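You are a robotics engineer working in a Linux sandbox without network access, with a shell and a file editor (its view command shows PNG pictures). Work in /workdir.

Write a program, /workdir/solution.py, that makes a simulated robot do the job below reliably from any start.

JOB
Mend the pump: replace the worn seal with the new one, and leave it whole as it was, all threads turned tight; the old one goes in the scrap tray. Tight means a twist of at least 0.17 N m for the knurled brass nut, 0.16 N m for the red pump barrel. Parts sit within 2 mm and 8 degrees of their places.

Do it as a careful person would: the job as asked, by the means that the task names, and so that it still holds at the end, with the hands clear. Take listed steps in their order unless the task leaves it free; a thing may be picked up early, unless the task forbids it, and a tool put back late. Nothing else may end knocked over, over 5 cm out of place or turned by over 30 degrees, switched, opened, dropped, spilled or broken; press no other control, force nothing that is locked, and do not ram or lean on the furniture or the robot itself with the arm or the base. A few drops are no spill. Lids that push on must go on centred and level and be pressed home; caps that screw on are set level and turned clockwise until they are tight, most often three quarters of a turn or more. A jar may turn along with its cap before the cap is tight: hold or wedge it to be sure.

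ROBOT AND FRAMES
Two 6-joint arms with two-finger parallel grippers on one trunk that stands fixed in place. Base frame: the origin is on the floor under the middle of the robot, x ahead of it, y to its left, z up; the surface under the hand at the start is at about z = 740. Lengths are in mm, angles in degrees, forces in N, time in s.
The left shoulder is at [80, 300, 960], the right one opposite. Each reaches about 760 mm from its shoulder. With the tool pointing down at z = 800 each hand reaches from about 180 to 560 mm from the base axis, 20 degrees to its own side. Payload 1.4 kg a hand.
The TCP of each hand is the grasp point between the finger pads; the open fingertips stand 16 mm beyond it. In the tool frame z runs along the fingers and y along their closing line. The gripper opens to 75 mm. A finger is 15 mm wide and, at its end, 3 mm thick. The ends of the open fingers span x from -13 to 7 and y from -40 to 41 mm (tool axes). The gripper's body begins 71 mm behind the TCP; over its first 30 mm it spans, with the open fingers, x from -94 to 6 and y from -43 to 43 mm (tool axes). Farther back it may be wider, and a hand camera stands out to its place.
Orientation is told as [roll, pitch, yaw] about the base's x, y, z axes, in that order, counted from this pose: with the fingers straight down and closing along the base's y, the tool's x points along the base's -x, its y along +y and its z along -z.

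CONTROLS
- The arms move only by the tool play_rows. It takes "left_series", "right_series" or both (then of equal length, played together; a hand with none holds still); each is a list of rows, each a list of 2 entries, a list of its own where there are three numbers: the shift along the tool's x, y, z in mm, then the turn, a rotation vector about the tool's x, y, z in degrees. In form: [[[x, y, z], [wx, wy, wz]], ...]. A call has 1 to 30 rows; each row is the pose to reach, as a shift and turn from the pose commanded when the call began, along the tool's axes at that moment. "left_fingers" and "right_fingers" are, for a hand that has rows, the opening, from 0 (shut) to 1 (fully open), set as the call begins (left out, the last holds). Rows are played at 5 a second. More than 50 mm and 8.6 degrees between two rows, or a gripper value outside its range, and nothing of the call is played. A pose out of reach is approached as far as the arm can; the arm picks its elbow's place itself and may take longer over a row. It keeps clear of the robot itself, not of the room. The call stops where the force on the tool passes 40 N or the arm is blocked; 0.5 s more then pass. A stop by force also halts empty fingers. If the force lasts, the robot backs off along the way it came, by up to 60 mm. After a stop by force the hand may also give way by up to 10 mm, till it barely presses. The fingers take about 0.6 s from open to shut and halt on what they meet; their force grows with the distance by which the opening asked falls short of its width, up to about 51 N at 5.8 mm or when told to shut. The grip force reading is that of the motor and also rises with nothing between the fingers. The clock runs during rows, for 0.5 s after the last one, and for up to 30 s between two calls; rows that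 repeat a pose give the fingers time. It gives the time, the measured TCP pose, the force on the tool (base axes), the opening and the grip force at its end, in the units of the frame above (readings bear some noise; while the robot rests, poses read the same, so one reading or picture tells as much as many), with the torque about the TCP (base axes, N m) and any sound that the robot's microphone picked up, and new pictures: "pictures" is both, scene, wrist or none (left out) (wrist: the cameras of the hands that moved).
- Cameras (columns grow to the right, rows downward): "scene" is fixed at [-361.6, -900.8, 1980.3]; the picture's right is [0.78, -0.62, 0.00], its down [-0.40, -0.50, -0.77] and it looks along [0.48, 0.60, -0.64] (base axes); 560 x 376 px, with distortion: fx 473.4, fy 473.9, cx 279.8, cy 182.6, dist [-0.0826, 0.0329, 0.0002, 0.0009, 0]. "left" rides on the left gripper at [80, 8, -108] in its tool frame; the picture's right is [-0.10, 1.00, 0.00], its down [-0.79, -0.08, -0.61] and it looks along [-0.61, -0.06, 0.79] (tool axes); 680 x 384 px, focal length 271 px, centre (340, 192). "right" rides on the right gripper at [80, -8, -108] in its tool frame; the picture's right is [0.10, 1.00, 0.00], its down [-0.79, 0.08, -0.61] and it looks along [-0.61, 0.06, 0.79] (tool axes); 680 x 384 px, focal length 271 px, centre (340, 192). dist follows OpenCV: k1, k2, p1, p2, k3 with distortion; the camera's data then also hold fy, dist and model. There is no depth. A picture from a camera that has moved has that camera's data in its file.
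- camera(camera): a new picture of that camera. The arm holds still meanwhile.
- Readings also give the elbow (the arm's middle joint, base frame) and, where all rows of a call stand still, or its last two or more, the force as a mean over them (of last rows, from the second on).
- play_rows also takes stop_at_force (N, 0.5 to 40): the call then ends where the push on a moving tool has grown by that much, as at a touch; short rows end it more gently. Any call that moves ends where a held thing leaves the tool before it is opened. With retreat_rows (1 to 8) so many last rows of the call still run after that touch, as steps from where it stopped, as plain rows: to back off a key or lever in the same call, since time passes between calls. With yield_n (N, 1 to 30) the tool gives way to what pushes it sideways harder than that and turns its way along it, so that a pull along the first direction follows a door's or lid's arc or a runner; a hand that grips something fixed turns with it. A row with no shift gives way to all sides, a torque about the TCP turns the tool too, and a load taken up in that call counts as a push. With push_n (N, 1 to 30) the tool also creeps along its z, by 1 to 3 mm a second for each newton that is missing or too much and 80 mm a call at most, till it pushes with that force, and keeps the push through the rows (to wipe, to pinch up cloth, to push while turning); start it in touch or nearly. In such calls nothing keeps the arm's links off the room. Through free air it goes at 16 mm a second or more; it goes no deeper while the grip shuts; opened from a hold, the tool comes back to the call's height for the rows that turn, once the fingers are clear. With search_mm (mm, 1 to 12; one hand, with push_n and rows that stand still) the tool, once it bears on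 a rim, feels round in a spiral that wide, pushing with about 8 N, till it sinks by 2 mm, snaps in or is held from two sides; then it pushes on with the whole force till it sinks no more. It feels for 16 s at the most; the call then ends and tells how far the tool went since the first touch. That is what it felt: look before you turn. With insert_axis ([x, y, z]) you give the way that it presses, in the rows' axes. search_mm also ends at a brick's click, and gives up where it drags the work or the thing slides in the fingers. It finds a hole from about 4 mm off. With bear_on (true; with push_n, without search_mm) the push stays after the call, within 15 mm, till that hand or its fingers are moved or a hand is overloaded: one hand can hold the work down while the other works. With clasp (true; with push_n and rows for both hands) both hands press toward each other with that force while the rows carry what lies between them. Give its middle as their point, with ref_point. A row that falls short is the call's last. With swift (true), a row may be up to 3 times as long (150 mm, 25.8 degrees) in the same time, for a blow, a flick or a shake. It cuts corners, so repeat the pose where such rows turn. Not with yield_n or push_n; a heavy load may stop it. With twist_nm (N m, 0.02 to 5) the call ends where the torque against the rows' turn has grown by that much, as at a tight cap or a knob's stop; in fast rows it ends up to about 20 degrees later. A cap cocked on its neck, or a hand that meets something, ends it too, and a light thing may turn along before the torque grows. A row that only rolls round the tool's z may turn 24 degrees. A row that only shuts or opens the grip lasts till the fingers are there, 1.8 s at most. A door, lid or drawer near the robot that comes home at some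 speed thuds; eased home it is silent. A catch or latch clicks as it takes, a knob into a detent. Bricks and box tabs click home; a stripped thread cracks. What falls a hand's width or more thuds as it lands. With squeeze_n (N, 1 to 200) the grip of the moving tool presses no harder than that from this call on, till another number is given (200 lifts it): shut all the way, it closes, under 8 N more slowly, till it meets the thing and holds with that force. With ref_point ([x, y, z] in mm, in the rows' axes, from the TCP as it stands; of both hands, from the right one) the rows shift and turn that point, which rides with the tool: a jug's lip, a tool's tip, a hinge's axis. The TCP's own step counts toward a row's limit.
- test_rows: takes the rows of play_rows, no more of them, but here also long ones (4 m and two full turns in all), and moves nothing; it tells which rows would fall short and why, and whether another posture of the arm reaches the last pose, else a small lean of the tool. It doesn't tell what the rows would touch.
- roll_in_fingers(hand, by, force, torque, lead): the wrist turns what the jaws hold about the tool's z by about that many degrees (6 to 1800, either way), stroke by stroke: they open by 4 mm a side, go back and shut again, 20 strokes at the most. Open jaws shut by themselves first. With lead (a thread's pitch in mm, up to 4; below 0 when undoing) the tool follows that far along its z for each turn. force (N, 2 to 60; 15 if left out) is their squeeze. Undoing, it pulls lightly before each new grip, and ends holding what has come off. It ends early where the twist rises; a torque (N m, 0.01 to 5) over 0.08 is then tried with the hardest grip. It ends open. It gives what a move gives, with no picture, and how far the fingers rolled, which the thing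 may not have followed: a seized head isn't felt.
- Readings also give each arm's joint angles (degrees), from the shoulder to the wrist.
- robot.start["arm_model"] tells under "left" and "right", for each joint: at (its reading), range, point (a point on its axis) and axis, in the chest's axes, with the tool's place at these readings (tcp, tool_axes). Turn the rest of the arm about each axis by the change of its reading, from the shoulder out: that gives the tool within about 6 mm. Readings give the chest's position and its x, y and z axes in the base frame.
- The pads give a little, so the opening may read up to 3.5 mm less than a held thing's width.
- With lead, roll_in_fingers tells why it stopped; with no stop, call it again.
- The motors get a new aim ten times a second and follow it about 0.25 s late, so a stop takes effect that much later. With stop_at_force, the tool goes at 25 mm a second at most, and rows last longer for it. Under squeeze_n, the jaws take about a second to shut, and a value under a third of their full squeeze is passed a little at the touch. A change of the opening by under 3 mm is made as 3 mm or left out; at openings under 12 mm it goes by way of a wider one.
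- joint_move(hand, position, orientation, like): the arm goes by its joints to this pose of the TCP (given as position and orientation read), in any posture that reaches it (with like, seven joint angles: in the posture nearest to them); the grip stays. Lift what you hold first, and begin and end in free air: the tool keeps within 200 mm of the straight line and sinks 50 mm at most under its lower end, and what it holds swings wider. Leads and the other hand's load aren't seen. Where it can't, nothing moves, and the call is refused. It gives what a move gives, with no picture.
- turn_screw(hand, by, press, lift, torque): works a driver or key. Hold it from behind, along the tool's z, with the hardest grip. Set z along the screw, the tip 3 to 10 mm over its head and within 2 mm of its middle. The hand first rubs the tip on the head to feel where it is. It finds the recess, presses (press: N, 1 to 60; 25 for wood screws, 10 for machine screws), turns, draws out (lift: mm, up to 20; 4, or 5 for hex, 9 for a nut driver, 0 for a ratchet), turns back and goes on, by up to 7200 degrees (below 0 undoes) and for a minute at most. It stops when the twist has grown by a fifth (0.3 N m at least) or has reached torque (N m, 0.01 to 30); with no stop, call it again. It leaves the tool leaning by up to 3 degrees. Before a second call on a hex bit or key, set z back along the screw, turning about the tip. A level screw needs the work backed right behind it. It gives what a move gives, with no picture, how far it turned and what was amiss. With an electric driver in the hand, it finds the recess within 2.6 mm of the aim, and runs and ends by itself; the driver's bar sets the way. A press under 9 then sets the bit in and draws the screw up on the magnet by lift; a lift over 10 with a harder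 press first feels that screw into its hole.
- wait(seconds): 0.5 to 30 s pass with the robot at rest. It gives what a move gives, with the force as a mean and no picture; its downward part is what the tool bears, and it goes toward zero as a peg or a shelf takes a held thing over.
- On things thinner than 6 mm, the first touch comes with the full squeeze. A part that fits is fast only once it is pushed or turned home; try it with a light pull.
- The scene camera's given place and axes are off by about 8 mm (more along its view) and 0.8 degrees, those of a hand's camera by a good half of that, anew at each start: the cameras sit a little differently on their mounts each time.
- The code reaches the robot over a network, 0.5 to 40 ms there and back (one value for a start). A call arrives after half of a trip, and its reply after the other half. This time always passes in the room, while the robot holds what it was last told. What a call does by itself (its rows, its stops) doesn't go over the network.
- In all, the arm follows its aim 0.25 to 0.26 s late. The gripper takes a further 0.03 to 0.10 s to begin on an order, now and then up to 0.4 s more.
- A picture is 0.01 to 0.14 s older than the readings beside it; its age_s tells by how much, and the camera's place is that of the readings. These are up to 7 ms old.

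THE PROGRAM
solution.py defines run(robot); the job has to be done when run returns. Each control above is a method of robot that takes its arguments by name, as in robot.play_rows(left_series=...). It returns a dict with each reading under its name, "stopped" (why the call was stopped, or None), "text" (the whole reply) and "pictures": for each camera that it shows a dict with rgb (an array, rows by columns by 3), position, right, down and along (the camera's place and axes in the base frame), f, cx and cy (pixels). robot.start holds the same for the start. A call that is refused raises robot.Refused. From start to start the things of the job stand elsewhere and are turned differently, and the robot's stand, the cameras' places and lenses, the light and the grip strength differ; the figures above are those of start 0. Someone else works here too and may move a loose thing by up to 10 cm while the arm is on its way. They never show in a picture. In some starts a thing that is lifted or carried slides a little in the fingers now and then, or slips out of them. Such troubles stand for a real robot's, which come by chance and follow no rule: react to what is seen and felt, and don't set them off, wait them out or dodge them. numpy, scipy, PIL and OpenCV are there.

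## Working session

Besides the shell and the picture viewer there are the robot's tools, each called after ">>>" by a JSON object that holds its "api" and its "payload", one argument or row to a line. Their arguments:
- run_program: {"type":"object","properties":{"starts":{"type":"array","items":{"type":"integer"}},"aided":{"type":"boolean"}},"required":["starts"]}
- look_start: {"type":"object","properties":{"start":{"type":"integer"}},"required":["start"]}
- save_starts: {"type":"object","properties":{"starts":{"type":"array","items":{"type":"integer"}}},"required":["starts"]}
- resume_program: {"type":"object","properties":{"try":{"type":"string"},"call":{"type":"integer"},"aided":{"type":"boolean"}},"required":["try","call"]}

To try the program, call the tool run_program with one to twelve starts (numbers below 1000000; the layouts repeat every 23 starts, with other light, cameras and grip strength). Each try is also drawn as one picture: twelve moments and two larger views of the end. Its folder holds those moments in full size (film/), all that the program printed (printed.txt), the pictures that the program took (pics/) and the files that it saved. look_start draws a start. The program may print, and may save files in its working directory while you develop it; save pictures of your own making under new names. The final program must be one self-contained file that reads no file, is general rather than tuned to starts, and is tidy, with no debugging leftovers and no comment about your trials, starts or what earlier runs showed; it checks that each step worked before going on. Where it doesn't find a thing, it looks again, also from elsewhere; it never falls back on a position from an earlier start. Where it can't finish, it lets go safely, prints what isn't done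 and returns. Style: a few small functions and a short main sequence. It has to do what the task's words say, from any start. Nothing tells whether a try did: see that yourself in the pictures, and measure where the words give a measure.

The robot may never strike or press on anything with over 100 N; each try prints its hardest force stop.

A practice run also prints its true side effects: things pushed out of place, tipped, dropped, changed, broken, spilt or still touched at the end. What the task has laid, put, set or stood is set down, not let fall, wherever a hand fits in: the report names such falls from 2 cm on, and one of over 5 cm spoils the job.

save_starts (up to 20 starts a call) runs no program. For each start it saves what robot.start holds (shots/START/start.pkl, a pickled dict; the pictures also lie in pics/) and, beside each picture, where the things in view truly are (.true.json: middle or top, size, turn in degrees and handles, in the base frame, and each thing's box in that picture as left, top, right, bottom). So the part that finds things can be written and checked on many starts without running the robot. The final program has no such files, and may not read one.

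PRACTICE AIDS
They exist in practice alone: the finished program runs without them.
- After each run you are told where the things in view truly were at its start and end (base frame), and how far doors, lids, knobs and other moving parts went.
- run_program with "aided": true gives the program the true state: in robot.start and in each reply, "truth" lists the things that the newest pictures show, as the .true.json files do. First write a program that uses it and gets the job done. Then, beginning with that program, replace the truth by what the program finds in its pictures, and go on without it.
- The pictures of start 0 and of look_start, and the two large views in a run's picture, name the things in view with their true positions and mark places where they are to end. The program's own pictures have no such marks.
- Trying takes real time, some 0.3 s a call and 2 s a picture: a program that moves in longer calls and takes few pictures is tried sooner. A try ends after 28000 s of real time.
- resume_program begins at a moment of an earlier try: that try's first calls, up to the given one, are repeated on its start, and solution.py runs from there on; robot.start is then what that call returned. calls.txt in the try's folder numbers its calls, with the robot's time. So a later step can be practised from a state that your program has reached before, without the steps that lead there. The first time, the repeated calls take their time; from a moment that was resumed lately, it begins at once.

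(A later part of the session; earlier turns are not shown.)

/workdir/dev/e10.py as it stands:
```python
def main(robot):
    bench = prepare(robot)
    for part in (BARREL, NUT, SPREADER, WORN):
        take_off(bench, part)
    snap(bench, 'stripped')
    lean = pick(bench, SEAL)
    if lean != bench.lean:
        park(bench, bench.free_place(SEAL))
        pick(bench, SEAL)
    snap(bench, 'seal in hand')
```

```bash
cd /workdir/dev && wc -l p1_base.py p2_hand.py p3_job.py dbg.py e10.py && cat p1_base.py
```

```text
  333 p1_base.py
  133 p2_hand.py
  294 p3_job.py
   96 dbg.py
   10 e10.py
  866 total
"""Replaces the worn cup seal of a hand pump, guided by the hand cameras."""
from copy import copy
from dataclasses import dataclass

import cv2
import numpy as np
from numpy.linalg import norm
from scipy.optimize import least_squares
from scipy.spatial.transform import Rotation

TABLE = 740.0
UP = np.array([0.0, 0.0, 1.0])
DOWN = np.diag([-1.0, 1.0, -1.0])


class Trouble(Exception):
    """A step cannot be completed."""


class Slipped(Trouble):
    """The carried part has left the fingers."""


# ---------------------------------------------------------------- geometry

def turn(vector):
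    return Rotation.from_rotvec(vector, degrees=True).as_matrix()


def angle(matrix):
    return Rotation.from_matrix(matrix).as_rotvec(degrees=True)


def bearing(vector):
    return np.degrees(np.arctan2(vector[1], vector[0]))


class Pose:
    def __init__(self, p=(0, 0, 0), R=np.eye(3)):
        self.p, self.R = np.array(p, float), R

    def __matmul__(self, other):
        if isinstance(other, Pose):
            return Pose(self.p + self.R @ other.p, self.R @ other.R)
        return other @ self.R.T + self.p

    def inv(self):
        return Pose(-self.R.T @ self.p, self.R.T)

    def moved(self, shift, rotation=(0, 0, 0)):
        return Pose(self.p + shift, turn(rotation) @ self.R)

    def steps_to(self, other, mm, degrees=7.0):
        shift, rotation = other.p - self.p, angle(other.R @ self.R.T)
        n = int(max(1, np.ceil(norm(shift) / mm), np.ceil(norm(rotation) / degrees)))
        return [self.moved(shift * k / n, rotation * k / n) for k in range(1, n + 1)]


def upright(point, yaw=0.0):
    return Pose(point, turn(UP * yaw))


def grasp(tips, lean):
    """The tool in an upright part's frame, with the fingertips `tips` above the part's foot."""
    R = turn([0, -lean, 0]) @ DOWN
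    return Pose(UP * tips - R @ [lean / 6 - 2, 0, 16], R)


def lathe(*profile, n=48):
    a = np.linspace(0, 2 * np.pi, n, endpoint=False)
    return np.vstack([np.c_[r * np.cos(a), r * np.sin(a), np.full(n, z)] for r, z in profile])


def box(xs, ys, zs):
    return np.stack(np.meshgrid(xs, ys, zs), -1).reshape(-1, 3).astype(float)


# ---------------------------------------------------------------- the things of the job
# A body is (points of a convex shape, RGB weights that make it brighter than its background, layer);
# it hides the bodies of its own and of lower layers. A mark is (points, the colour to be seen there).

BLUE, BRIGHT, RED, DARK = (-1, 0, 1), (.5, .5, 0), (1, -1.6, 0), (-1, 0, .5)
GREEN, GREY, BRASS, SHADE = (-1, 1, 0), (-.4, 0, 1), (.2, 1, -1.8), (-.5, -.5, 0)


@dataclass(eq=False)
class Thing:
    name: str
    bodies: list
    marks: list
    bulk: list  # upright cylinders to keep clear of: x, y, radius, height


@dataclass(eq=False)
class Part(Thing):
    width: float
    seat: float  # height of its foot in the whole pump
    tips: float  # height of the fingertips above its foot, for carrying
    squeeze: float
    turning: float = 0  # the same height, for turning
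    pitch: float = 0
    travel: float = 0  # length of its thread


def spot(colour, radius, z):
    return [(lathe((radius, z), (radius / 2, z), n=5), colour), (lathe((27, z), n=12), 'wood')]


SEAL = Part('new seal', [(lathe((13.7, .3), (14.5, 10)), GREEN, 5)], spot('green', 10, 6), [(0, 0, 15, 10)],
            width=29, seat=115, tips=2.5, squeeze=25)
WORN = Part('worn seal', [(lathe((13.9, 1.5), (14.5, 10)), SHADE, 5)], spot('dark', 9, 7), [(0, 0, 15, 10)],
            width=29, seat=115, tips=1, squeeze=30)
SPREADER = Part('spreader', [(lathe((11, 0), (11, 16)), GREY, 5), (lathe((3.3, 16), n=16), SHADE, 6)],
                spot('grey', 8, 10), [(0, 0, 11, 16)], width=21, seat=118, tips=10, squeeze=30)
NUT = Part('nut', [(lathe((12.5, .7), (12.5, 9)), BRASS, 7), (lathe((3.3, 9), n=16), SHADE, 8)],
           spot('brass', 9, 6), [(0, 0, 13, 9)], width=25, seat=134, tips=2.5, squeeze=30, turning=-4, pitch=1, travel=6.3)
BARREL = Part('barrel', [(lathe((17.5, 0), (17.5, 13.4)), RED, 10), (lathe((16.6, 13.4), (16.6, 102.4)), RED, 10),
                         (lathe((18.1, 102.4), (18.1, 119.7), (16.6, 121.2)), DARK, 11),
                         (lathe((8, 121.2), (8, 128)), None, 12)],
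              [(lathe((9, 5), (9, 40), (9, 80), n=4), 'red'), (lathe((9, 118), n=4), 'dark'), (lathe((34, 0), n=12), 'wood')],
              [(0, 0, 20, 128)], width=33, seat=50, tips=62, squeeze=200, turning=84, pitch=1.5, travel=4.6)
PUMP = Thing('pump', [(box((-38, 38), (-62.4, 62.4), (1.2, 6.9)), BLUE, 0)]
             + [(lathe((4.35, 6.9), (4.35, 12), n=16) + bolt, BRIGHT, 0) for bolt in box((-28.3, 28.3), (-52.6, 52.6), 0)]
             + [(box(xs, (-23, 23), (7, 41)), None, 1) for xs in ((-27, -16), (16, 27))]
             + [(box((-12, 12), (-45, 45), (10, 35)), None, 1), (lathe((18, 35), (18, 50)), None, 1),
                (lathe((4, 50), (4, 108)), None, 2), (lathe((12.9, 108), (12.9, 114)), None, 2)],
             [(box((-31, 31), (-40, -30, 30, 40), 7), 'blue'), (lathe((8, 65), (8, 100), (8, 135), n=3), 'red'),
              (np.r_[box((-50, 50), (-50, 0, 50), 0), box((-25, 25), (-75, 75), 0)], 'wood')],
             [(0, 0, 20, 145), (0, -25, 30, 42), (0, 25, 30, 42)] + [(x, y, 12, 12) for x in (-28, 28) for y in (-52, 52)])
STUD = [(lathe((12.9, 114.8)), GREY, 3), (lathe((3.1, 115), (3.1, 138.4), (2.3, 141)), GREY, 4)]
STUD_TOP = 141.0
TRAY = Thing('scrap tray', [], [(box((-27, 0, 27), (-40, -14, 14, 40), 18), 'grey'),
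                                (np.r_[box((-58, 58), (-40, 0, 40), 11), box((-25, 25), (-70, 70), 11)], 'wood')],
             [(0, -17, 44, 22), (0, 17, 44, 22)])

TIP = np.array([[6.4, 7.5, -11.2], [6.5, 2.65, 16], [5.7, .15, 16], [-4.65, .1, 16], [-17.1, .1, 1.9], [6.5, .1, -11.2]])
SHANK = np.array([[6.4, 7.5, -11.2], [-17.1, .1, 1.9], [6.5, .1, -11.2], [7, 29, -65], [-60, 0, -46], [7, 0, -65], [-60, 29, -65]])


def placed(bodies, pose):
    return [(pose @ points, colour, layer) for points, colour, layer in bodies]


def fingers(width):
    return [((points + [0, width / 2, 0]) * [1, s, 1], colour, layer)
            for points, colour, layer in ((TIP, DARK, 0), (SHANK, None, 1)) for s in (-1, 1)]


def envelope(width):
    """Points on the underside of the fingers, the gripper's body and its camera."""
    across = np.linspace(-1, 1, 6)
    return np.r_[box((-5, 6), (-width / 2 - 3, width / 2 + 3), 16), box((-25, -10, 6), across * (width / 2 + 9), -10),
                 box(np.linspace(-60, 6, 4), across * (width / 2 + 20), -45),
                 box(np.linspace(-94, 6, 6), across * 55, -71), box((30, 60, 80, 100), (-12, 8, 28), -92)]


# ---------------------------------------------------------------- seeing

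class View:
    """A white-balanced picture, the pose of its camera, and the regions that the hand hides."""

    def __init__(self, picture, gain, camera):
        self.rgb, self.camera = picture['rgb'] * np.float32(gain), camera
        self.f, self.centre = picture['f'], np.array([picture['cx'], picture['cy']]) - .5
        self.masks, self.colours = [], None

    def seen_from(self, camera):
        view = copy(self)
        view.camera = camera
        return view

    def pixels(self, points):
        return self.f * points[..., :2] / np.maximum(points[..., 2:], 1) + self.centre

    def hull(self, points):
        return cv2.convexHull(self.pixels(points).astype(np.float32))

    def classify(self):
        rgb = cv2.GaussianBlur(self.rgb, (0, 0), .8)
        r, g, b = np.log(rgb + 4).transpose(2, 0, 1)
        r, b, light = r - g, b - g, rgb.mean(2)
        seen = np.pad(np.ones(np.array(light.shape) - 2, np.uint8), 1)
        for hull in self.masks:
            cv2.fillConvexPoly(seen, np.int32(hull), 0)
        colours = dict(wood=(abs(r - .28) < .09) & (abs(b + .42) < .12) & (light > 50), green=(r < -.3) & (b < -.35),
                       brass=(abs(r - .45) < .35) & (b < -.9), red=r > .95, blue=(r < .03) & (b > -.1),
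                       grey=(abs(r - .1) < .1) & (b > -.3) & (light > 55), dark=(abs(r - .3) < .3) & (light < 65))
        return {name: pixels & (seen > 0) for name, pixels in colours.items()}

    def shows(self, colour, points):
        self.colours = self.colours or self.classify()
        image = self.colours[colour]
        uv = np.clip(np.round(self.pixels(self.camera.inv() @ points)), 0, np.array(image.shape[::-1]) - 1).astype(int)
        return image[uv[..., 1], uv[..., 0]]

    def search(self, marks, places):
        """Score and pose of the place where the picture best shows the marks' colours."""
        best = 0, None
        for yaw in range(-90, 90, 10):
            left, score = places, np.ones(len(places))
            for points, colour in marks:
                score = score * self.shows(colour, left[:, None] + upright((0, 0, 0), yaw) @ points).mean(1)
                left, score = left[score > .15], score[score > .15]
            if len(left) and score.max() > best[0]:
                top = left[np.argmax(score)]
                best = score.max(), upright(left[(score > .9 * score.max()) & (norm(left - top, axis=1) < 20)].mean(0), yaw)
        return best

    def outline(self, bodies, pose, step=2.5):
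        """Visible outline samples of each body: its contrast image, model points, outward normals."""
        seen = [pose @ points for points, _, _ in bodies]
        hulls = [self.hull(points) for points in seen]
        for k, (points, colour, layer) in enumerate(bodies):
            if colour is None:
                continue
            uv = self.pixels(seen[k])
            i = cv2.convexHull(uv.astype(np.float32), returnPoints=False).ravel()
            j = np.roll(i, -1)
            side = uv[j] - uv[i]
            length = norm(side, axis=1)
            ends = np.r_[0, np.cumsum(length)]
            s = np.arange(step / 2, ends[-1], max(step, ends[-1] / 400))
            e = np.searchsorted(ends, s) - 1
            t = ((s - ends[e]) / length[e])[:, None]
            model = points[i[e]] * (1 - t) + points[j[e]] * t
            normal = np.c_[side[e, 1], -side[e, 0]] / length[e, None]
            uv = self.pixels(pose @ model)
            free = np.all((uv > 3) & (uv < np.array(self.rgb.shape[1::-1]) - 4), axis=1)
            for hull in self.masks + [hulls[m] for m, body in enumerate(bodies) if m != k and body[2] >= max(layer, 1)]:
                free &= np.array([cv2.pointPolygonTest(hull, point, True) < -2 for point in uv.tolist()], bool)
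            if free.sum() > 1:
                yield self.rgb @ np.float32(colour), model[free], normal[free]

    @staticmethod
    def edges(image, uv, normal, reach):
        """The steepest fall of the image along each normal, and whether it is a clear edge."""
        s = np.arange(-reach - 1.5, reach + 1.6, .5)
        profile = 0
        for along in (-1, 0, 1):
            at = np.float32((uv + along * normal[:, ::-1] * [-1, 1])[:, None] + s[:, None] * normal[:, None])
            profile = profile + cv2.remap(image, at, None, cv2.INTER_LINEAR, borderMode=cv2.BORDER_REPLICATE) / 3
        fall = (profile[:, :-4] + profile[:, 1:-3] - profile[:, 3:-1] - profile[:, 4:]) / 2
        s = s[2:-2]
        k = 1 + np.argmax((fall * np.exp(-.5 * (s / reach) ** 2))[:, 1:-1], axis=1)
        a, b, c = (fall[np.arange(len(k)), k + d] for d in (-1, 0, 1))
        offset = s[k] + .5 * np.clip((a - c) / np.minimum(2 * (a - 2 * b + c), -1e-6), -1, 1)
        return uv + offset[:, None] * normal, b > max(2, .3 * np.median(b))

    def best_shift(self, bodies, pose, span):
        score = np.zeros((2 * span + 1, 2 * span + 1))
        score[span, span] = 1
        for image, model, normal in self.outline(bodies, pose, 4):
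            image = cv2.GaussianBlur(image, (0, 0), 1.5)
            gx, gy = (np.pad(cv2.Sobel(image, -1, *d) / 8, span) for d in ((1, 0), (0, 1)))
            for (u, v), n in zip(np.round(self.pixels(pose @ model)).astype(int), normal):
                window = np.s_[v:v + 2 * span + 1, u:u + 2 * span + 1]
                score += np.clip(-gx[window] * n[0] - gy[window] * n[1], -3, 6)
        return np.array(np.unravel_index(np.argmax(score), score.shape)[::-1]) - span

    def fit(self, bodies, guess, mm, degrees, span):
        """The pose near the guess where the bodies' outline meets the edges, and the share that does."""
        to_camera = self.camera.inv()
        spread = np.r_[np.broadcast_to(mm, 3), np.broadcast_to(degrees, 3)]
        pose = lambda d: to_camera @ guess.moved(d[:3], d[3:])
        soft = lambda e: np.sign(e) * np.sqrt(np.log1p(e * e))
        d = np.zeros(6)
        depth = (pose(d) @ bodies[0][0])[:, 2].mean()
        d[:3] = self.camera.R[:, :2] @ self.best_shift(bodies, pose(d), span) * depth / self.f
        for reach in (6, 4, 2.5, 2):
            samples = [(model, normal, *self.edges(image, self.pixels(pose(d) @ model), normal, reach))
                       for image, model, normal in self.outline(bodies, pose(d))]
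            if not samples:
                return guess, 0.0
            model, normal, found, clear = map(np.concatenate, zip(*samples))
            miss = lambda d: ((self.pixels(pose(d) @ model) - found) * normal).sum(1)[clear]
            d = least_squares(lambda d: np.r_[soft(miss(d) * 5 / reach), d / spread], d).x
        return guess.moved(d[:3], d[3:]), np.sum(abs(miss(d)) < .7) / len(model)


# ---------------------------------------------------------------- the arm

class Arm:
    """Kinematics of one arm, from the model that the robot gives."""

    def __init__(self, start, side):
        model = start['arm_model'][side]
        self.used = [k for k, axis in enumerate(model['axis']) if any(axis)]
        chest = Pose(start['chest position'], np.array(start['chest axes']).T)
        self.points = chest @ np.array(model['point'])[self.used]
        self.axes = np.array(model['axis'])[self.used] @ chest.R.T
        self.axes /= norm(self.axes, axis=1)[:, None]
        self.rest, self.limits = np.array(model['at'])[self.used], np.array(model['range'])[self.used]
        self.tool = chest @ Pose(model['tcp'], Rotation.from_matrix(np.array(model['tool_axes']).T).as_matrix())

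    def forward(self, q):
        """Tool pose and Jacobian."""
        link, points, axes = Pose(), [], []
        for point, axis, R in zip(self.points, self.axes, turn(self.axes * (q - self.rest)[:, None])):
            points.append(link @ point)
            axes.append(link.R @ axis)
            link = link @ Pose(point - R @ point, R)
        tool = link @ self.tool
        return tool, np.c_[np.radians(np.cross(axes, tool.p - np.array(points))), axes].T

    def solve(self, pose, q, margin=0.0):
        """Joint angles for the pose, or None if it is out of reach."""
        for _ in range(15):
            tool, jacobian = self.forward(q)
            miss = np.r_[pose.p - tool.p, angle(pose.R @ tool.R.T)]
            if norm(miss) < .01:
                return q
            step = np.linalg.lstsq(jacobian, miss, rcond=None)[0]
            q = np.clip(q + step * min(1, 40 / abs(step).max()), *(self.limits + [margin, -margin]).T)
        return None

    def reaches(self, pose):
        q = self.solve(pose, self.rest, 3)
        return q is not None and q[2] < 160

    def outward(self, point):
        return bearing(point - self.points[0])

    def drawn_in(self, pose):
        """The pose, moved towards the shoulder as far as it takes to reach it."""
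        inward = turn(UP * self.outward(pose.p)) @ [-1, 0, 0]
        for distance in range(0, 150, 6):
            if self.reaches(pose.moved(inward * distance)):
                return pose.moved(inward * distance)
        raise Trouble('a pose is out of reach')

    def angles(self, pose, q):
        q = self.solve(pose, q)
        return self.solve(self.drawn_in(pose), self.rest, 3) if q is None else q
```

```bash
cd /workdir/dev && cat p2_hand.py p3_job.py
```

```text
class Hand:
    """One hand. Poses are true ones; `error` and `twist` tell them from what the motors read."""

    FRICTION = np.array([.3, .5, .5, .4, .5, .45])
    STICKING = np.array([.12, .45, 0, .2, 0, 0])
    FINE = [0, 1, 3]
    WOOD = np.array([150, 112, 72])

    def __init__(self, robot, side):
        self.robot, self.side, self.arm = robot, side, Arm(robot.start, side)
        self.error, self.twist, self.gain = Pose(), Pose(), 1
        self.held = self.hold = None
        self.note(robot.start)
        self.aim, self.goal, self.lead = self.read, self.read, np.zeros(6)
        picture = robot.start['pictures'][side]
        axes = Rotation.from_matrix(np.array([picture['right'], picture['down'], picture['along']]).T)
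        self.mount = self.read.inv() @ Pose(picture['position'], axes.as_matrix())

    def note(self, reply):
        value = lambda name: np.array(reply[f'{self.side}_{name}'], float)
        self.read = Pose(value('position'), Rotation.from_euler('xyz', value('orientation'), degrees=True).as_matrix() @ DOWN)
        self.width, self.torque, self.q = value('width'), value('torque'), value('joint angles')[self.arm.used]
        self.stopped = reply['stopped']
        if 'commanded pose is now the measured' in reply['text']:
            self.aim, self.goal, self.lead = self.read, self.read, np.zeros(6)

    def as_true(self, pose):
        pose = pose @ self.twist
        return Pose(pose.p + self.error.p, self.error.R @ pose.R)

    def as_read(self, pose):
        return Pose(pose.p - self.error.p, self.error.R.T @ pose.R) @ self.twist.inv()

    @property
    def pose(self):
        return self.as_true(self.read)

    def correct(self, true):
        read = self.read @ self.twist
        self.error = Pose(true.p - read.p, true.R @ read.R.T)

    def reaches(self, pose):
        return self.arm.reaches(self.as_read(pose))

    def play(self, aims, opening=None, **options):
        if opening is not None:
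            options[self.side + '_fingers'] = min(opening / 75, 1)
        for first in range(0, len(aims), 30):
            rows = [self.aim.inv() @ aim for aim in aims[first:first + 30]]
            self.aim = self.aim @ rows[-1]
            options[self.side + '_series'] = [[row.p.tolist(), angle(row.R).tolist()] for row in rows]
            self.note(self.robot.play_rows(**options))
            if self.held and abs(self.width - self.held.width) > 6:
                part, self.held = self.held, None
                raise Slipped(f'the {part.name} slipped from the fingers')
            if self.stopped:
                break

    def go(self, *poses, mm=25.0, **options):
        """Straight moves, each joint being led by the dead band of its friction."""
        path, aims = [self.goal], []
        for pose in poses:
            path += path[-1].steps_to(self.as_read(pose), mm)
        q, reached = self.arm.angles(self.goal, self.q), self.aim
        for pose in path[1:]:
            before, q = q, self.arm.angles(pose, q)
            self.lead = self.lead + (np.sign(q - before) * self.FRICTION - self.lead) * (1 - np.exp(-abs(q - before) / .3))
            aims += reached.steps_to(self.arm.forward(q + self.lead)[0], 48, 8.4)
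            reached = aims[-1]
        self.goal = self.arm.forward(q)[0]
        self.play(aims, **options)

    def settle(self, pose, within=1.0, tries=6):
        """Fine positioning by the base, shoulder and wrist alone, as the elbow sticks and slips."""
        self.goal = self.as_read(pose)
        for _ in range(tries):
            if norm((self.goal.p - self.read.p) * [1, 1, .6]) < within:
                break
            now, miss = self.arm.angles(self.read, self.q), np.zeros(6)
            miss[self.FINE] = np.linalg.solve(self.arm.forward(now)[1][:3, self.FINE], self.goal.p - self.read.p)
            lead = self.arm.angles(self.aim, self.q) - now
            slack = np.maximum(0, self.STICKING - lead * np.sign(miss))
            self.lead = np.where(miss, lead + np.sign(miss) * np.minimum(slack, 3 * abs(miss)), lead / 2)
            self.play(self.aim.steps_to(self.arm.forward(now + miss + self.lead)[0], 4))

    def travel(self, pose, above, opening=None):
        """Up, across at a safe height, and down."""
        points = envelope(75) if self.held is None else np.r_[envelope(75), [self.hold.inv().p]]
        lifted = lambda pose: pose.moved(UP * max(0, TABLE + above - (pose @ points)[:, 2].min()))
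        start, end = (self.arm.angles(self.as_read(lifted(end)), self.arm.rest) for end in (self.as_true(self.goal), pose))
        across = [lifted(self.as_true(self.arm.forward(q)[0])) for q in np.linspace(start, end, 5)]
        self.go(lifted(self.as_true(self.goal)))
        self.go(*across, pose, opening=opening)

    def grip(self, part, hold, squeeze):
        """Shuts the fingers and tells whether the part is between them."""
        self.play([self.aim], 0, squeeze_n=squeeze)
        if abs(self.width - part.width) < 4.5:
            self.held, self.hold = part, hold
        return self.held is not None

    def release(self, room=20):
        self.held = None
        self.play([self.aim], float(self.width) + room)

    def relax(self):
        """Takes the strain off the arm."""
        self.goal, self.lead = self.read, np.zeros(6)
        self.play(self.aim.steps_to(self.read, 10))

    def look(self):
        view = View(self.robot.camera(camera=self.side)['pictures'][self.side], self.gain, self.pose @ self.mount)
        gripper = [points for points, _, _ in fingers(self.width)] + [box((-94, 6), (-60, 60), (-100, -66))]
        view.masks = [view.hull(self.mount.inv() @ points) for points in gripper]
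        if self.held:
            found, share = view.seen_from(self.hold @ self.mount).fit(self.held.bodies, Pose(), (3, .5, 1.5), (.5, 2, .01), 14)
            if share > .4:
                self.hold = found.inv() @ self.hold
            view.masks += [view.hull((self.hold @ self.mount).inv() @ points) for points, _, _ in self.held.bodies]
        return view

    def calibrate(self):
        """Finds the camera's white balance and its true place on the hand, seeing the fingers before the bare table."""
        self.gain = self.gain * self.WOOD / np.median(self.look().rgb[:110, 200:480], axis=(0, 1))
        view = self.look().seen_from(Pose())
        view.masks = []
        fits = [view.fit(fingers(self.width), self.mount.inv().moved([0, 0, depth]), 6, .5, 12) for depth in (-8, 0, 8)]
        tool, share = max(fits, key=lambda fit: fit[1])
        if share > .75:
            self.mount = tool.inv()
        return share > .75


# ---------------------------------------------------------------- the bench

class Bench:
    """What is where: the pump, the parts on it, and the loose things on the table."""

    OUTLOOKS = [((300, 290, 215), -10, 8), ((330, 130, 235), -25, 15), ((390, -10, 215), -45, 15),
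                ((440, 270, 200), -25, 22), ((330, 30, 215), 20, 15), ((420, 330, 200), -75, 15)]
    PLACES = box(np.arange(220, 680, 4), np.arange(-260, 440, 4), TABLE)

    def __init__(self, hand):
        self.hand, self.lean = hand, 15
        self.mounted = {part: part.seat for part in (WORN, SPREADER, NUT, BARREL)}
        self.poses = {}

    def on_axis(self, z, yaw=None):
        pump = self.poses[PUMP].p
        return upright(pump + UP * z, self.hand.arm.outward(pump) if yaw is None else yaw)

    def travel(self, pose, opening=None):
        self.hand.travel(pose, 195 if BARREL in self.mounted else 158, opening)

    def pump_bodies(self):
        parts = [body for part, z in self.mounted.items() for body in placed(part.bodies, Pose(UP * z))]
        return PUMP.bodies + STUD + parts

    def anchor(self, view, degrees=3.0):
        """Corrects the view's camera pose by the pump, and tells whether the pump was seen."""
        seen, share = view.fit(self.pump_bodies(), self.poses[PUMP], 12, degrees, 22)
        if share > .5:
            view.camera = self.poses[PUMP] @ seen.inv() @ view.camera
        return share > .5

    def locate(self, degrees=3.0):
        """Corrects the hand's pose by the pump."""
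        for _ in range(2):
            view = self.hand.look()
            if self.anchor(view, degrees):
                return self.hand.correct(view.camera @ self.hand.mount.inv())
        raise Trouble('the pump is not seen')

    def outlooks(self):
        for (x, y, z), yaw, lean in self.OUTLOOKS:
            self.travel(upright((x, y, TABLE), yaw) @ grasp(z, lean), None if self.hand.held else 75)
            yield self.hand.look()

    def find_pump(self):
        hand = self.hand
        for view in self.outlooks():
            score, guess = view.search(PUMP.marks, self.PLACES)
            seen, share = view.fit(self.pump_bodies(), guess, 25, 6, 20) if score > .25 else (None, 0)
            if share > .6:
                break
        else:
            raise Trouble('the pump is not found')
        self.poses[PUMP] = upright([*seen.p[:2], TABLE], bearing(seen.R[:, 0]))
        hand.correct(self.poses[PUMP] @ seen.inv() @ hand.pose)
        far_read, far_true = hand.read.p, hand.pose.p
        self.travel(self.on_axis(195).moved(-20 * self.on_axis(0).R[:, 0]) @ grasp(0, 22))
        self.locate()
        slew = bearing(far_read - hand.read.p) - bearing(far_true - hand.pose.p)
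        shift = upright(hand.read.p * [1, 1, 0], slew) @ Pose(hand.pose.p * [-1, -1, 0])
        self.poses[PUMP], true = shift @ self.poses[PUMP], shift @ hand.pose
        hand.twist = Pose((-44, 0, 0)) @ upright((0, 0, 0), angle(hand.read.R.T @ true.R)[2]) @ Pose((44, 0, 0))
        hand.correct(true)

    def survey(self, wanted=None):
        """Looks over the table for the loose things until the wanted one is seen."""
        views, scores = [], {}
        for view in self.outlooks():
            self.anchor(view)
            views.append(view)
            for thing in (TRAY, SEAL, BARREL, NUT, SPREADER, WORN if wanted is WORN else TRAY):
                if thing not in self.mounted and thing is not self.hand.held:
                    score, pose = view.search(thing.marks, self.PLACES)
                    if score > scores.get(thing, .5):
                        scores[thing], self.poses[thing] = score, pose
            if len(views) > 1 and TRAY in self.poses and (wanted is None or wanted in scores):
                return views
        raise Trouble(f'the {(wanted or TRAY).name} is not found')

    def bulk(self, *others):
        """Middles, radii and heights of all things but those named."""
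        rows = np.array([[*(pose @ np.array([x, y, 0]))[:2], radius, height] for thing, pose in self.poses.items()
                         if thing not in others for x, y, radius, height in thing.bulk])
        return rows[:, :2], rows[:, 2], rows[:, 3]

    def approach(self, point, holds, opening, *others):
        """A frame at the point and a hold with which the hand comes down to it unhindered."""
        hand, (middles, radii, heights) = self.hand, self.bulk(*others)

        def gap(pose):
            points = (pose @ envelope(opening))[:, None]
            return np.maximum(norm(points[..., :2] - middles, axis=2) - radii, points[..., 2] - TABLE - heights).min()

        for hold in holds:
            for room in (35, 22, 12):
                for yaw in sorted(range(-105, 106, 15), key=abs):
                    frame = upright(point, hand.arm.outward(point) + yaw)
                    pose = frame @ hold
                    if gap(pose) > room and hand.reaches(pose) and all(
                            gap(hand.arm.drawn_in(pose.moved(UP * z))) > room for z in (60, 110)):
                        return frame, hold
        raise Trouble('no free way for the hand')

    def free_place(self, part):
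        """A bare place on the table, away from other things."""
        views = self.survey()
        places = box(np.arange(280, 420, 10), np.arange(-40, 380, 10), TABLE)
        around = places[:, None] + lathe((5, 0), (22, 0), (40, 0), (60, 0), n=12)
        places = places[np.any([view.shows('wood', around) for view in views], axis=0).all(1)]
        if not len(places):
            raise Trouble(f'no free place for the {part.name}')
        middles, radii, heights = self.bulk(part)
        room = norm(places[:, None, :2] - middles, axis=2) - radii - .7 * np.maximum(heights, part.bulk[0][3])
        liked = self.poses[PUMP].p + ([-80, 260, 0] if part is BARREL else [-150, 0, 0])
        return places[np.argmax(np.minimum(room.min(1), 50) - .15 * norm(places - liked, axis=1))]

    def recheck(self, thing, close=False):
        """Looks at a loose thing from near by and tells how far it is from where it was thought to be."""
        view, before = self.hand.look(), self.poses[thing]
        score, pose = (1, before) if close else view.search(thing.marks, self.PLACES[norm(self.PLACES - before.p, axis=1) < 60])
        if score > .35 and thing.bodies:
            pose, score = view.fit(thing.bodies, upright(pose.p), (10, 10, 3), (.7, .7, .01), 12)
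        if score <= .35:
            return np.inf
        self.poses[thing] = upright(pose.p, bearing(pose.R[:, 0]))
        return norm(pose.p - before.p)


# ---------------------------------------------------------------- at the table

LEANS = (15, 22, 28, 35)
BARREL_LEAN = 30


def pick(bench, part):
    """Takes a loose part from the table and returns the lean of the hand that holds it."""
    hand, opening = bench.hand, part.width + 20
    holds = {grasp(part.tips, lean): lean for lean in ((BARREL_LEAN,) if part is BARREL else LEANS)}
    for _ in range(5):
        bench.survey(part)
        frame, hold = bench.approach(bench.poses[part].p, holds, opening, part)
        over = lambda z: Pose(bench.poses[part].p + UP * z, frame.R)
        bench.travel(over(65) @ hold, opening)
        if bench.recheck(part) > 25:
            continue
        hand.go(over(20) @ hold, mm=15)
        if bench.recheck(part, close=True) > 8:
            continue
        hand.go(over(4) @ hold, mm=6)
        hand.settle(over(0) @ hold)
        if bench.recheck(part, close=True) > 4:
            continue
        seen = over(0).inv() @ hand.pose
        if hand.grip(part, Pose(seen.p * [1, 0, 1], turn(angle(seen.R @ DOWN) * [0, 1, 0]) @ DOWN), part.squeeze):
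            hand.go(over(50) @ hold, mm=12)
            hand.look()
            del bench.poses[part]
            return holds[hold]
        hand.release(opening)
    raise Trouble(f'the {part.name} cannot be taken')


def set_down(bench, frame, hold):
    """Lowers the held part till it or the fingertips bear on what is below, and lets go."""
    hand, part = bench.hand, bench.hand.held
    low = max(0, -(hold @ envelope(0))[:, 2].min())
    bench.travel(frame.moved(UP * (low + 25)) @ hold)
    hand.go(frame.moved(UP * (low - 6)) @ hold, mm=4)
    hand.relax()
    hand.release(20 if part is BARREL else 12)
    hand.go(frame.moved(UP * 70) @ hold, mm=12)
    bench.poses[part] = frame


def park(bench, place):
    part = bench.hand.held
    set_down(bench, *bench.approach(place, [bench.hand.hold], part.width + 20, part))


def scrap(bench):
    """Lays the held seal in the tray."""
    holds = [grasp(WORN.tips, lean) for lean in LEANS]
    for _ in range(4):
        frame, hold = bench.approach(bench.poses[TRAY].p + UP * 4, holds, 42, TRAY, WORN)
        bench.travel(frame.moved(UP * 80) @ hold)
        if bench.recheck(TRAY) < 25:
            return set_down(bench, Pose(bench.poses[TRAY].p + UP * 4, frame.R), hold)
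        bench.survey(TRAY)
    raise Trouble('the scrap tray is not found')


# ---------------------------------------------------------------- at the pump

def foot(bench):
    """Height of the held part's foot above the table."""
    return (bench.hand.pose @ bench.hand.hold.inv()).p[2] - TABLE


def seize(bench, part, hold, squeeze, yaw=None):
    """Grips a part on the pump; the open fingers are already near it."""
    hand = bench.hand
    for _ in range(3):
        bench.locate()
        hand.settle(bench.on_axis(bench.mounted[part], yaw) @ hold, 1.3)
        if hand.grip(part, hold, squeeze):
            return
        hand.release(part.width + 24)
    raise Trouble(f'the {part.name} cannot be gripped')


def reach_for(bench, part, hold, yaw=None):
    """Brings the open fingers down round a part on the pump."""
    hand = bench.hand
    top = 188 if BARREL in bench.mounted else 152
    bench.travel(bench.on_axis(top + 16 - hold.p[2], yaw) @ hold, part.width + 24)
    bench.locate()
    hand.go(bench.on_axis(bench.mounted[part] + 2, yaw) @ hold, mm=12)


def stroke(bench, part):
    """The hold and the yaws, from clockwise to anticlockwise, of the widest turning stroke."""
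    hold = grasp(part.turning, bench.lean)
    yaws = bench.hand.arm.outward(bench.poses[PUMP].p) + np.arange(-75, 76, 15)
    yaws = [yaw for yaw in yaws if bench.hand.reaches(bench.on_axis(part.seat + part.travel + 12, yaw) @ hold)]
    if len(yaws) < 4:
        raise Trouble('the pump is out of reach')
    return hold, yaws


def swing(bench, z, hold, yaws, **options):
    bench.hand.go(*[bench.on_axis(z, yaw) @ hold for yaw in yaws[1:]], **options)


def unscrew(bench, part):
    """Turns the part, stroke by stroke, till it follows a light pull."""
    hand, (hold, yaws) = bench.hand, stroke(bench, part)
    advance = part.pitch * (yaws[-1] - yaws[0]) / 360
    reach_for(bench, part, hold, yaws[0])
    for done in np.arange(advance, 1.6 * part.travel, advance):
        seize(bench, part, hold, 200, yaws[0])
        z = bench.mounted[part] = part.seat + min(done, part.travel)
        swing(bench, z, hold, yaws)
        if done > .6 * part.travel:
            before = foot(bench)
            hand.go(bench.on_axis(z + (14 if done < 1.2 * part.travel else 30), yaws[-1]) @ hold, mm=7)
            if foot(bench) > before + 6:
                return
            hand.go(bench.on_axis(z, yaws[-1]) @ hold, mm=7)
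        hand.release(24)
        swing(bench, z, hold, yaws[::-1])
    raise Trouble(f'the {part.name} does not come loose')


def draw_off(bench, part):
    """Lifts the gripped part clear of the rod."""
    hand = bench.hand
    yaw = bearing((hand.pose @ hand.hold.inv()).R[:, 0])
    for z in (160, 180, 205):
        hand.go(bench.on_axis(z, yaw) @ hand.hold, mm=8)
        if foot(bench) > 147:
            del bench.mounted[part]
            return
    raise Trouble(f'the {part.name} does not come off')


def take_off(bench, part):
    hand = bench.hand
    place = None if part is WORN else bench.free_place(part)
    if part.pitch:
        unscrew(bench, part)
    if part is BARREL:
        hand.go(bench.on_axis(bench.mounted[part], bearing((hand.pose @ hand.hold.inv()).R[:, 0])) @ hand.hold, mm=7)
        hand.release(24)
    if not hand.held:
        hold = grasp(part.tips, BARREL_LEAN if part is BARREL else bench.lean)
        reach_for(bench, part, hold)
        seize(bench, part, hold, part.squeeze)
    draw_off(bench, part)
    scrap(bench) if part is WORN else park(bench, place)


def prepare(robot):
    hand, other = Hand(robot, 'left'), Hand(robot, 'right')
    other.go(other.pose.moved([-90, -70, 50]))
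    for x, y in ((290, 320), (270, 260), (270, 380)):
        hand.go(upright((x, y, TABLE)) @ grasp(130, -6), opening=75)
        if hand.calibrate():
            break
    bench = Bench(hand)
    bench.find_pump()
    return bench
```

```bash
cd /workdir/dev && cat dbg.py e10.py show.py rl.py; ls /workdir /workdir/runs /workdir/runs/011_start1; head -20 /workdir/runs/011_start1/calls.txt
```

```text
import pickle, sys, copy as _copy, time as _time
LOG, PICS, SNAP, OUT = [], [], [], []
np.set_printoptions(suppress=True, linewidth=200)
THINGS = {t.name: t for t in (SEAL, WORN, SPREADER, NUT, BARREL, PUMP, TRAY)}
ROBOT = {}
def _tag(depth=2):
    fr = sys._getframe(depth); names = []
    while fr and len(names) < 3 and fr.f_code.co_name != 'run':
        n = fr.f_code.co_name
        if n not in ('play', 'note', '<module>', 'main', 'run', 'wrapped', '<lambda>') and not n.startswith('_'): names.append(n)
        fr = fr.f_back
    return '<'.join(names)
def say(*a):
    OUT.append(' '.join(str(np.round(x, 2)) if isinstance(x, (np.ndarray, float, np.floating)) else str(x) for x in a))
def _truth(r):
    return {t['name'].split()[-1] if 'seal' not in t['name'] else t['name']: (t['centre'], t['yaw'], t['tilt']) for t in r.get('truth', []) if any(w in t['name'] for w in ('seal', 'spreader', 'nut', 'barrel', 'scrap tray'))}
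_note = Hand.note
def _note2(h, r):
    _note(h, r)
    aim = getattr(h, 'aim', h.read)
    LOG.append(dict(tag=_tag(), side=h.side, r={k: v for k, v in r.items() if k not in ('pictures', 'truth', 'arm_model')}, aim=(aim.p, aim.R), pose=(h.pose.p, h.pose.R), goal=getattr(h, 'goal', aim).p))
    e = Rotation.from_matrix(h.pose.R @ DOWN).as_euler('xyz', degrees=True)
    part = f" part={np.round((h.pose @ h.hold.inv()).p - [0, 0, TABLE], 1)}" if h.held else ''
    say(f"{r['time']:6.1f} {h.side[0]} {_tag():24s} p={np.round(h.pose.p, 1)} o={np.round(e, 1)} miss={np.round(getattr(h, 'goal', aim).p - h.read.p, 1)} F={r[h.side + '_force']} Tz={h.torque[2]} w={h.width} g={r[h.side + '_gripper_force']}{part}")
    extra = [l for l in r['text'].split('\n') if not l.startswith(('left_', 'right_', 'time', 'chest', 'left joints allow', 'right joints allow', 'stops so far', 'taken', 'truth'))]
    if extra: say('       !', ' | '.join(extra)[:300])
Hand.note = _note2
class Spy:
    def __init__(s, robot): s.r, s.start, s.n = robot, robot.start, 0
    def __getattr__(s, k):
        def f(**kw):
            s.n += 1; s.last = getattr(s.r, k)(**kw); return s.last
        return f
_look = Hand.look
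def _look2(h):
    before = h.hold
    v = _look(h); r = h.robot.last; pic = dict(r['pictures'][h.side])
    pic['rgb'] = cv2.imencode('.png', pic['rgb'][..., ::-1])[1].tobytes()
    PICS.append(dict(side=h.side, pic=pic, camera=(v.camera.p, v.camera.R), read=(h.read.p, h.read.R), mount=(h.mount.p, h.mount.R), gain=h.gain, width=float(h.width), t=r['time'], tag=_tag(), truth=_truth(r),
                     held=h.held and h.held.name, hold=h.held and (before.p, before.R), masks=v.masks, fits=ROBOT.pop('fits', [])))
    t = _truth(r).get(h.held.name) if h.held else None
    say(f'       pic {len(PICS) - 1} {_tag()}', *(['hold', h.hold.inv().p, angle(h.hold.R @ DOWN), 'part', (h.pose @ h.hold.inv()).p - [0, 0, TABLE], 'truth', t] if h.held else []))
    return v
Hand.look = _look2
_fit = View.fit
def _fit2(v, bodies, guess, mm, degrees, span):
    pose, share = _fit(v, bodies, guess, mm, degrees, span)
    rel = v.camera.inv() @ pose
    rec = dict(bodies=[(np.float32(b[0]), b[1], b[2]) for b in bodies], rel=(rel.p, rel.R), share=share, guess=(guess.p, guess.R), camera=(v.camera.p, v.camera.R), args=(mm, degrees, span))
    tag = _tag()
    (ROBOT.setdefault('fits', []) if tag.startswith('look') else PICS[-1]['fits']).append(rec)
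    say('         fit', tag.split('<')[0], share, 'd', pose.p - guess.p, angle(pose.R @ guess.R.T))
    return pose, share
View.fit = _fit2
_search = View.search
def _search2(v, marks, places):
    score, pose = _search(v, marks, places)
    name = [n for n, t in THINGS.items() if t.marks is marks]
    if score > .2: say('         search', *name, float(score), pose.p[:2], round(bearing(pose.R[:, 0])), 'truth', PICS[-1]['truth'].get({'scrap tray': 'tray', 'pump': 'barrel'}.get(name[0], name[0])))
    return score, pose
View.search = _search2
_correct = Hand.correct
def _correct2(h, true):
    _correct(h, true); say('         error', h.error.p, angle(h.error.R), 'true', h.pose.p)
Hand.correct = _correct2
def snap(bench, name):
    h = bench.hand; P = lambda p: p and (p.p.tolist(), p.R.tolist())
    SNAP.append(dict(name=name, calls=h.robot.n, time=LOG[-1]['r']['time'], poses={k: P(getattr(h, k)) for k in ('error', 'twist', 'aim', 'goal', 'mount', 'hold')}, lead=h.lead.tolist(), gain=np.array(h.gain).tolist(), held=h.held and h.held.name,
                     mounted={k.name: float(z) for k, z in bench.mounted.items()}, things={k.name: P(p) for k, p in bench.poses.items()}, lean=bench.lean))
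    say('==== SNAP', name, LOG[-1]['r']['time'])
def restore(robot, S):
    if 'left' not in robot.start.get('pictures', {}):
        robot.start.setdefault('pictures', {})['left'] = robot.camera(camera='left')['pictures']['left']
    h = Hand(robot, 'left'); P = lambda p: p and Pose(p[0], np.array(p[1]))
    for k, p in S['poses'].items(): setattr(h, k, P(p))
    h.lead, h.gain, h.held = np.array(S['lead']), np.array(S['gain']), THINGS.get(S['held'])
    b = Bench(h); b.lean = S['lean']
    b.mounted = {THINGS[k]: z for k, z in S['mounted'].items()}; b.poses = {THINGS[k]: P(p) for k, p in S['things'].items()}
    return b
def _stage(name):
    f = globals().get(name)
    def wrapped(bench, *a, **k):
        snap(bench, name + ' ' + ' '.join(getattr(x, 'name', '') for x in a)); return f(bench, *a, **k)
    if f: globals()[name] = wrapped
for _n in ('take_off', 'put_on', 'draw_off', 'slip_on', 'screw', 'tighten', 'withdraw'): _stage(_n)
_run = globals().get('run')
def run(robot):
    import traceback
    t = _time.time(); spy = Spy(robot)
    try: (globals().get('main') or _run)(spy)
    except Exception: say(traceback.format_exc()); print(traceback.format_exc()[-700:])
    finally:
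        pickle.dump(dict(log=LOG, pics=PICS, snaps=SNAP), open('log.pkl', 'wb')); open('trace.txt', 'w').write('\n'.join(OUT) + '\n')
        print('real', round(_time.time() - t), 'cpu', round(_time.process_time()), 'pics', len(PICS), 'last', SNAP and SNAP[-1]['name'])
def main(robot):
    bench = prepare(robot)
    for part in (BARREL, NUT, SPREADER, WORN):
        take_off(bench, part)
    snap(bench, 'stripped')
    lean = pick(bench, SEAL)
    if lean != bench.lean:
        park(bench, bench.free_place(SEAL))
        pick(bench, SEAL)
    snap(bench, 'seal in hand')
import sys; sys.path.insert(0,'/workdir/dev')
from rl import *
d=load(sys.argv[1]); cols=int(sys.argv[2]); sc=float(sys.argv[3]); x0,y0,x1,y1=map(int,sys.argv[4].split(','))
ims=[]
for k in map(int,sys.argv[5:]):
    im=cv2.resize(d['pics'][k]['pic']['rgb'][y0:y1,x0:x1],None,fx=sc,fy=sc,interpolation=cv2.INTER_CUBIC).copy()
    cv2.putText(im,str(k),(3,15),0,.5,(255,255,0),1); ims.append(im)
while len(ims)%cols: ims.append(ims[0]*0)
cv2.imwrite('/tmp/m.png',np.vstack([np.hstack(ims[i:i+cols]) for i in range(0,len(ims),cols)])[...,::-1])
import sys; sys.path.insert(0,'/workdir/dev')
from core import *
import pickle, glob
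np.set_printoptions(suppress=True, linewidth=200)
def load(run):
    d=pickle.load(open(glob.glob(f'/workdir/runs/{run}*/log.pkl')[0],'rb'))
    for p in d['pics']: p['pic']['rgb']=cv2.imdecode(np.frombuffer(p['pic']['rgb'],np.uint8),1)[...,::-1].copy()
    return d
/workdir:
dev
pics
runs
shots
solution.py
start0

/workdir/runs:
003_start1
004_start1
005_start1
006_start1
006_start2
007_start1
008_start1
009_start1
010_start1
011_start1

/workdir/runs/011_start1:
calls.txt
film
film.png
log.pkl
pics
printed.txt
solution.py
1 1.6 s play_rows
2 1.6 s camera
3 4.4 s play_rows
4 4.5 s camera
5 8.0 s play_rows
6 8.0 s camera
7 8.8 s play_rows
8 9.6 s play_rows
9 11.5 s play_rows
10 17.1 s play_rows
11 17.9 s play_rows
12 18.6 s play_rows
13 19.5 s play_rows
14 25.1 s play_rows
15 25.1 s camera
16 26.0 s play_rows
17 26.7 s play_rows
18 27.5 s play_rows
19 28.3 s play_rows
20 29.1 s play_rows
```

>>> {"api": "run_program", "payload": {
  "starts": [1],
  "aided": true
}}

```text
start 1: the program ran to its end; ended at 3 s after 3 calls; force stops 0; side effects: none; picture: runs/012_start1/film.png
truly, at the start (base frame, mm): new seal middle [538.0, 7.0, 745.0], turned -40.0 degrees; red pump barrel middle [477.0, 105.0, 854.0], turned -90.0 degrees; scrap top [358.0, -49.0, 744.0], turned 162.0 degrees; brush wheel middle [437.0, -290.0, 756.0], turned -75.0 degrees; front orange clip middle [432.0, -433.0, 776.0], turned to 80.0 degrees (shut 0.0, open 80.0); brush wheel middle [517.0, -300.0, 756.0], turned -84.0 degrees; paddle wheel middle [512.0, -235.0, 756.0], turned -100.0 degrees; black handle middle [470.0, -180.0, 751.0], turned -86.0 degrees; blue cleaner tub middle [461.0, -425.0, 764.0], turned -90.0 degrees; back orange clip middle [512.0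, -433.0, 776.0], turned to 80.0 degrees (shut 0.0, open 80.0); yellow sponge middle [437.0, -550.0, 767.0], turned -76.0 degrees; scrap tray middle [358.0, -49.0, 751.0], turned 162.0 degrees; leaflet middle [726.0, -425.0, 873.0], turned -90.0 degrees; clear cleaner lid middle [517.0, -615.0, 758.0], turned -87.0 degrees; leaflet middle [739.0, 32.0, 873.0], turned -96.0 degrees
truly, at the end (base frame, mm): new seal middle [538.0, 7.0, 745.0], turned -40.0 degrees; red pump barrel middle [477.0, 105.0, 854.0], turned -90.0 degrees; scrap top [358.0, -49.0, 744.0], turned 162.0 degrees; front orange clip middle [432.0, -433.0, 776.0], turned to 80.0 degrees (shut 0.0, open 80.0); brush wheel middle [437.0, -290.0, 756.0], turned -75.0 degrees; blue cleaner tub middle [461.0, -425.0, 764.0], turned -90.0 degrees; back orange clip middle [512.0, -433.0, 776.0], turned to 80.0 degrees (shut 0.0, open 80.0); yellow sponge middle [437.0, -550.0, 767.0], turned -76.0 degrees; brush wheel middle [517.0, -300.0, 756.0], turned -84.0 degrees; paddle wheel middle [512.0, -235.0, 756.0], turned -100.0 degrees; black handle middle [470.0, -180.0, 751.0], turned -86.0 degrees; clear cleaner lid middle [517.0, -615.0, 758.0], turned -87.0 degrees; scrap tray middle [358.0, -49.0, 751.0], turned 162.0 degrees; leaflet middle [726.0, -425.0, 873.0], turned -90.0 degrees; thirteen tooth sprocket middle [445.0, -752.0, 777.0], turned -112.0 degrees
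truly, parts that move: front orange clip turns from 0 (shut) to 80 (open) degrees: 80 at the start, 80 to 80 on the way, 80 at the end; back orange clip turns from 0 (shut) to 80 (open) degrees: 80 at the start, 80 to 80 on the way, 80 at the end
    if hand.calibrate():
       ~~~~~~~~~~~~~~^^
  File "solution.py", line 459, in calibrate
    self.gain = self.gain * self.WOOD / np.median(self.look().rgb[:110, 200:480], axis=(0, 1))
                                                  ~~~~~~~~~^^
  File "solution.py", line 801, in _look2
    PICS.append(dict(side=h.side, pic=pic, camera=(v.camera.p, v.camera.R), read=(h.read.p, h.read.R), mount=(h.mount.p, h.mount.R), gain=h.gain, width=float(h.width), t=r['time'], tag=_tag(), truth=_truth(r),
                                                                                                                                                                          ~^^^^^^^^
KeyError: 'time'

real 2 cpu 1 pics 0 last []
```

```bash
cd /workdir/dev && sed -i "s/t=r\['time'\], tag=_tag(), truth/t=LOG[-1]['r']['time'], tag=_tag(), truth/" dbg.py && cat > build.sh <<'E'
#!/bin/bash
# build.sh [main file]
cd /workdir/dev; cat p1_base.py p2_hand.py p3_job.py dbg.py $1 > ../solution.py; cd ..; python -c "import solution"
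E
chmod +x build.sh; ./build.sh e10.py
```

```text
(no output)
```

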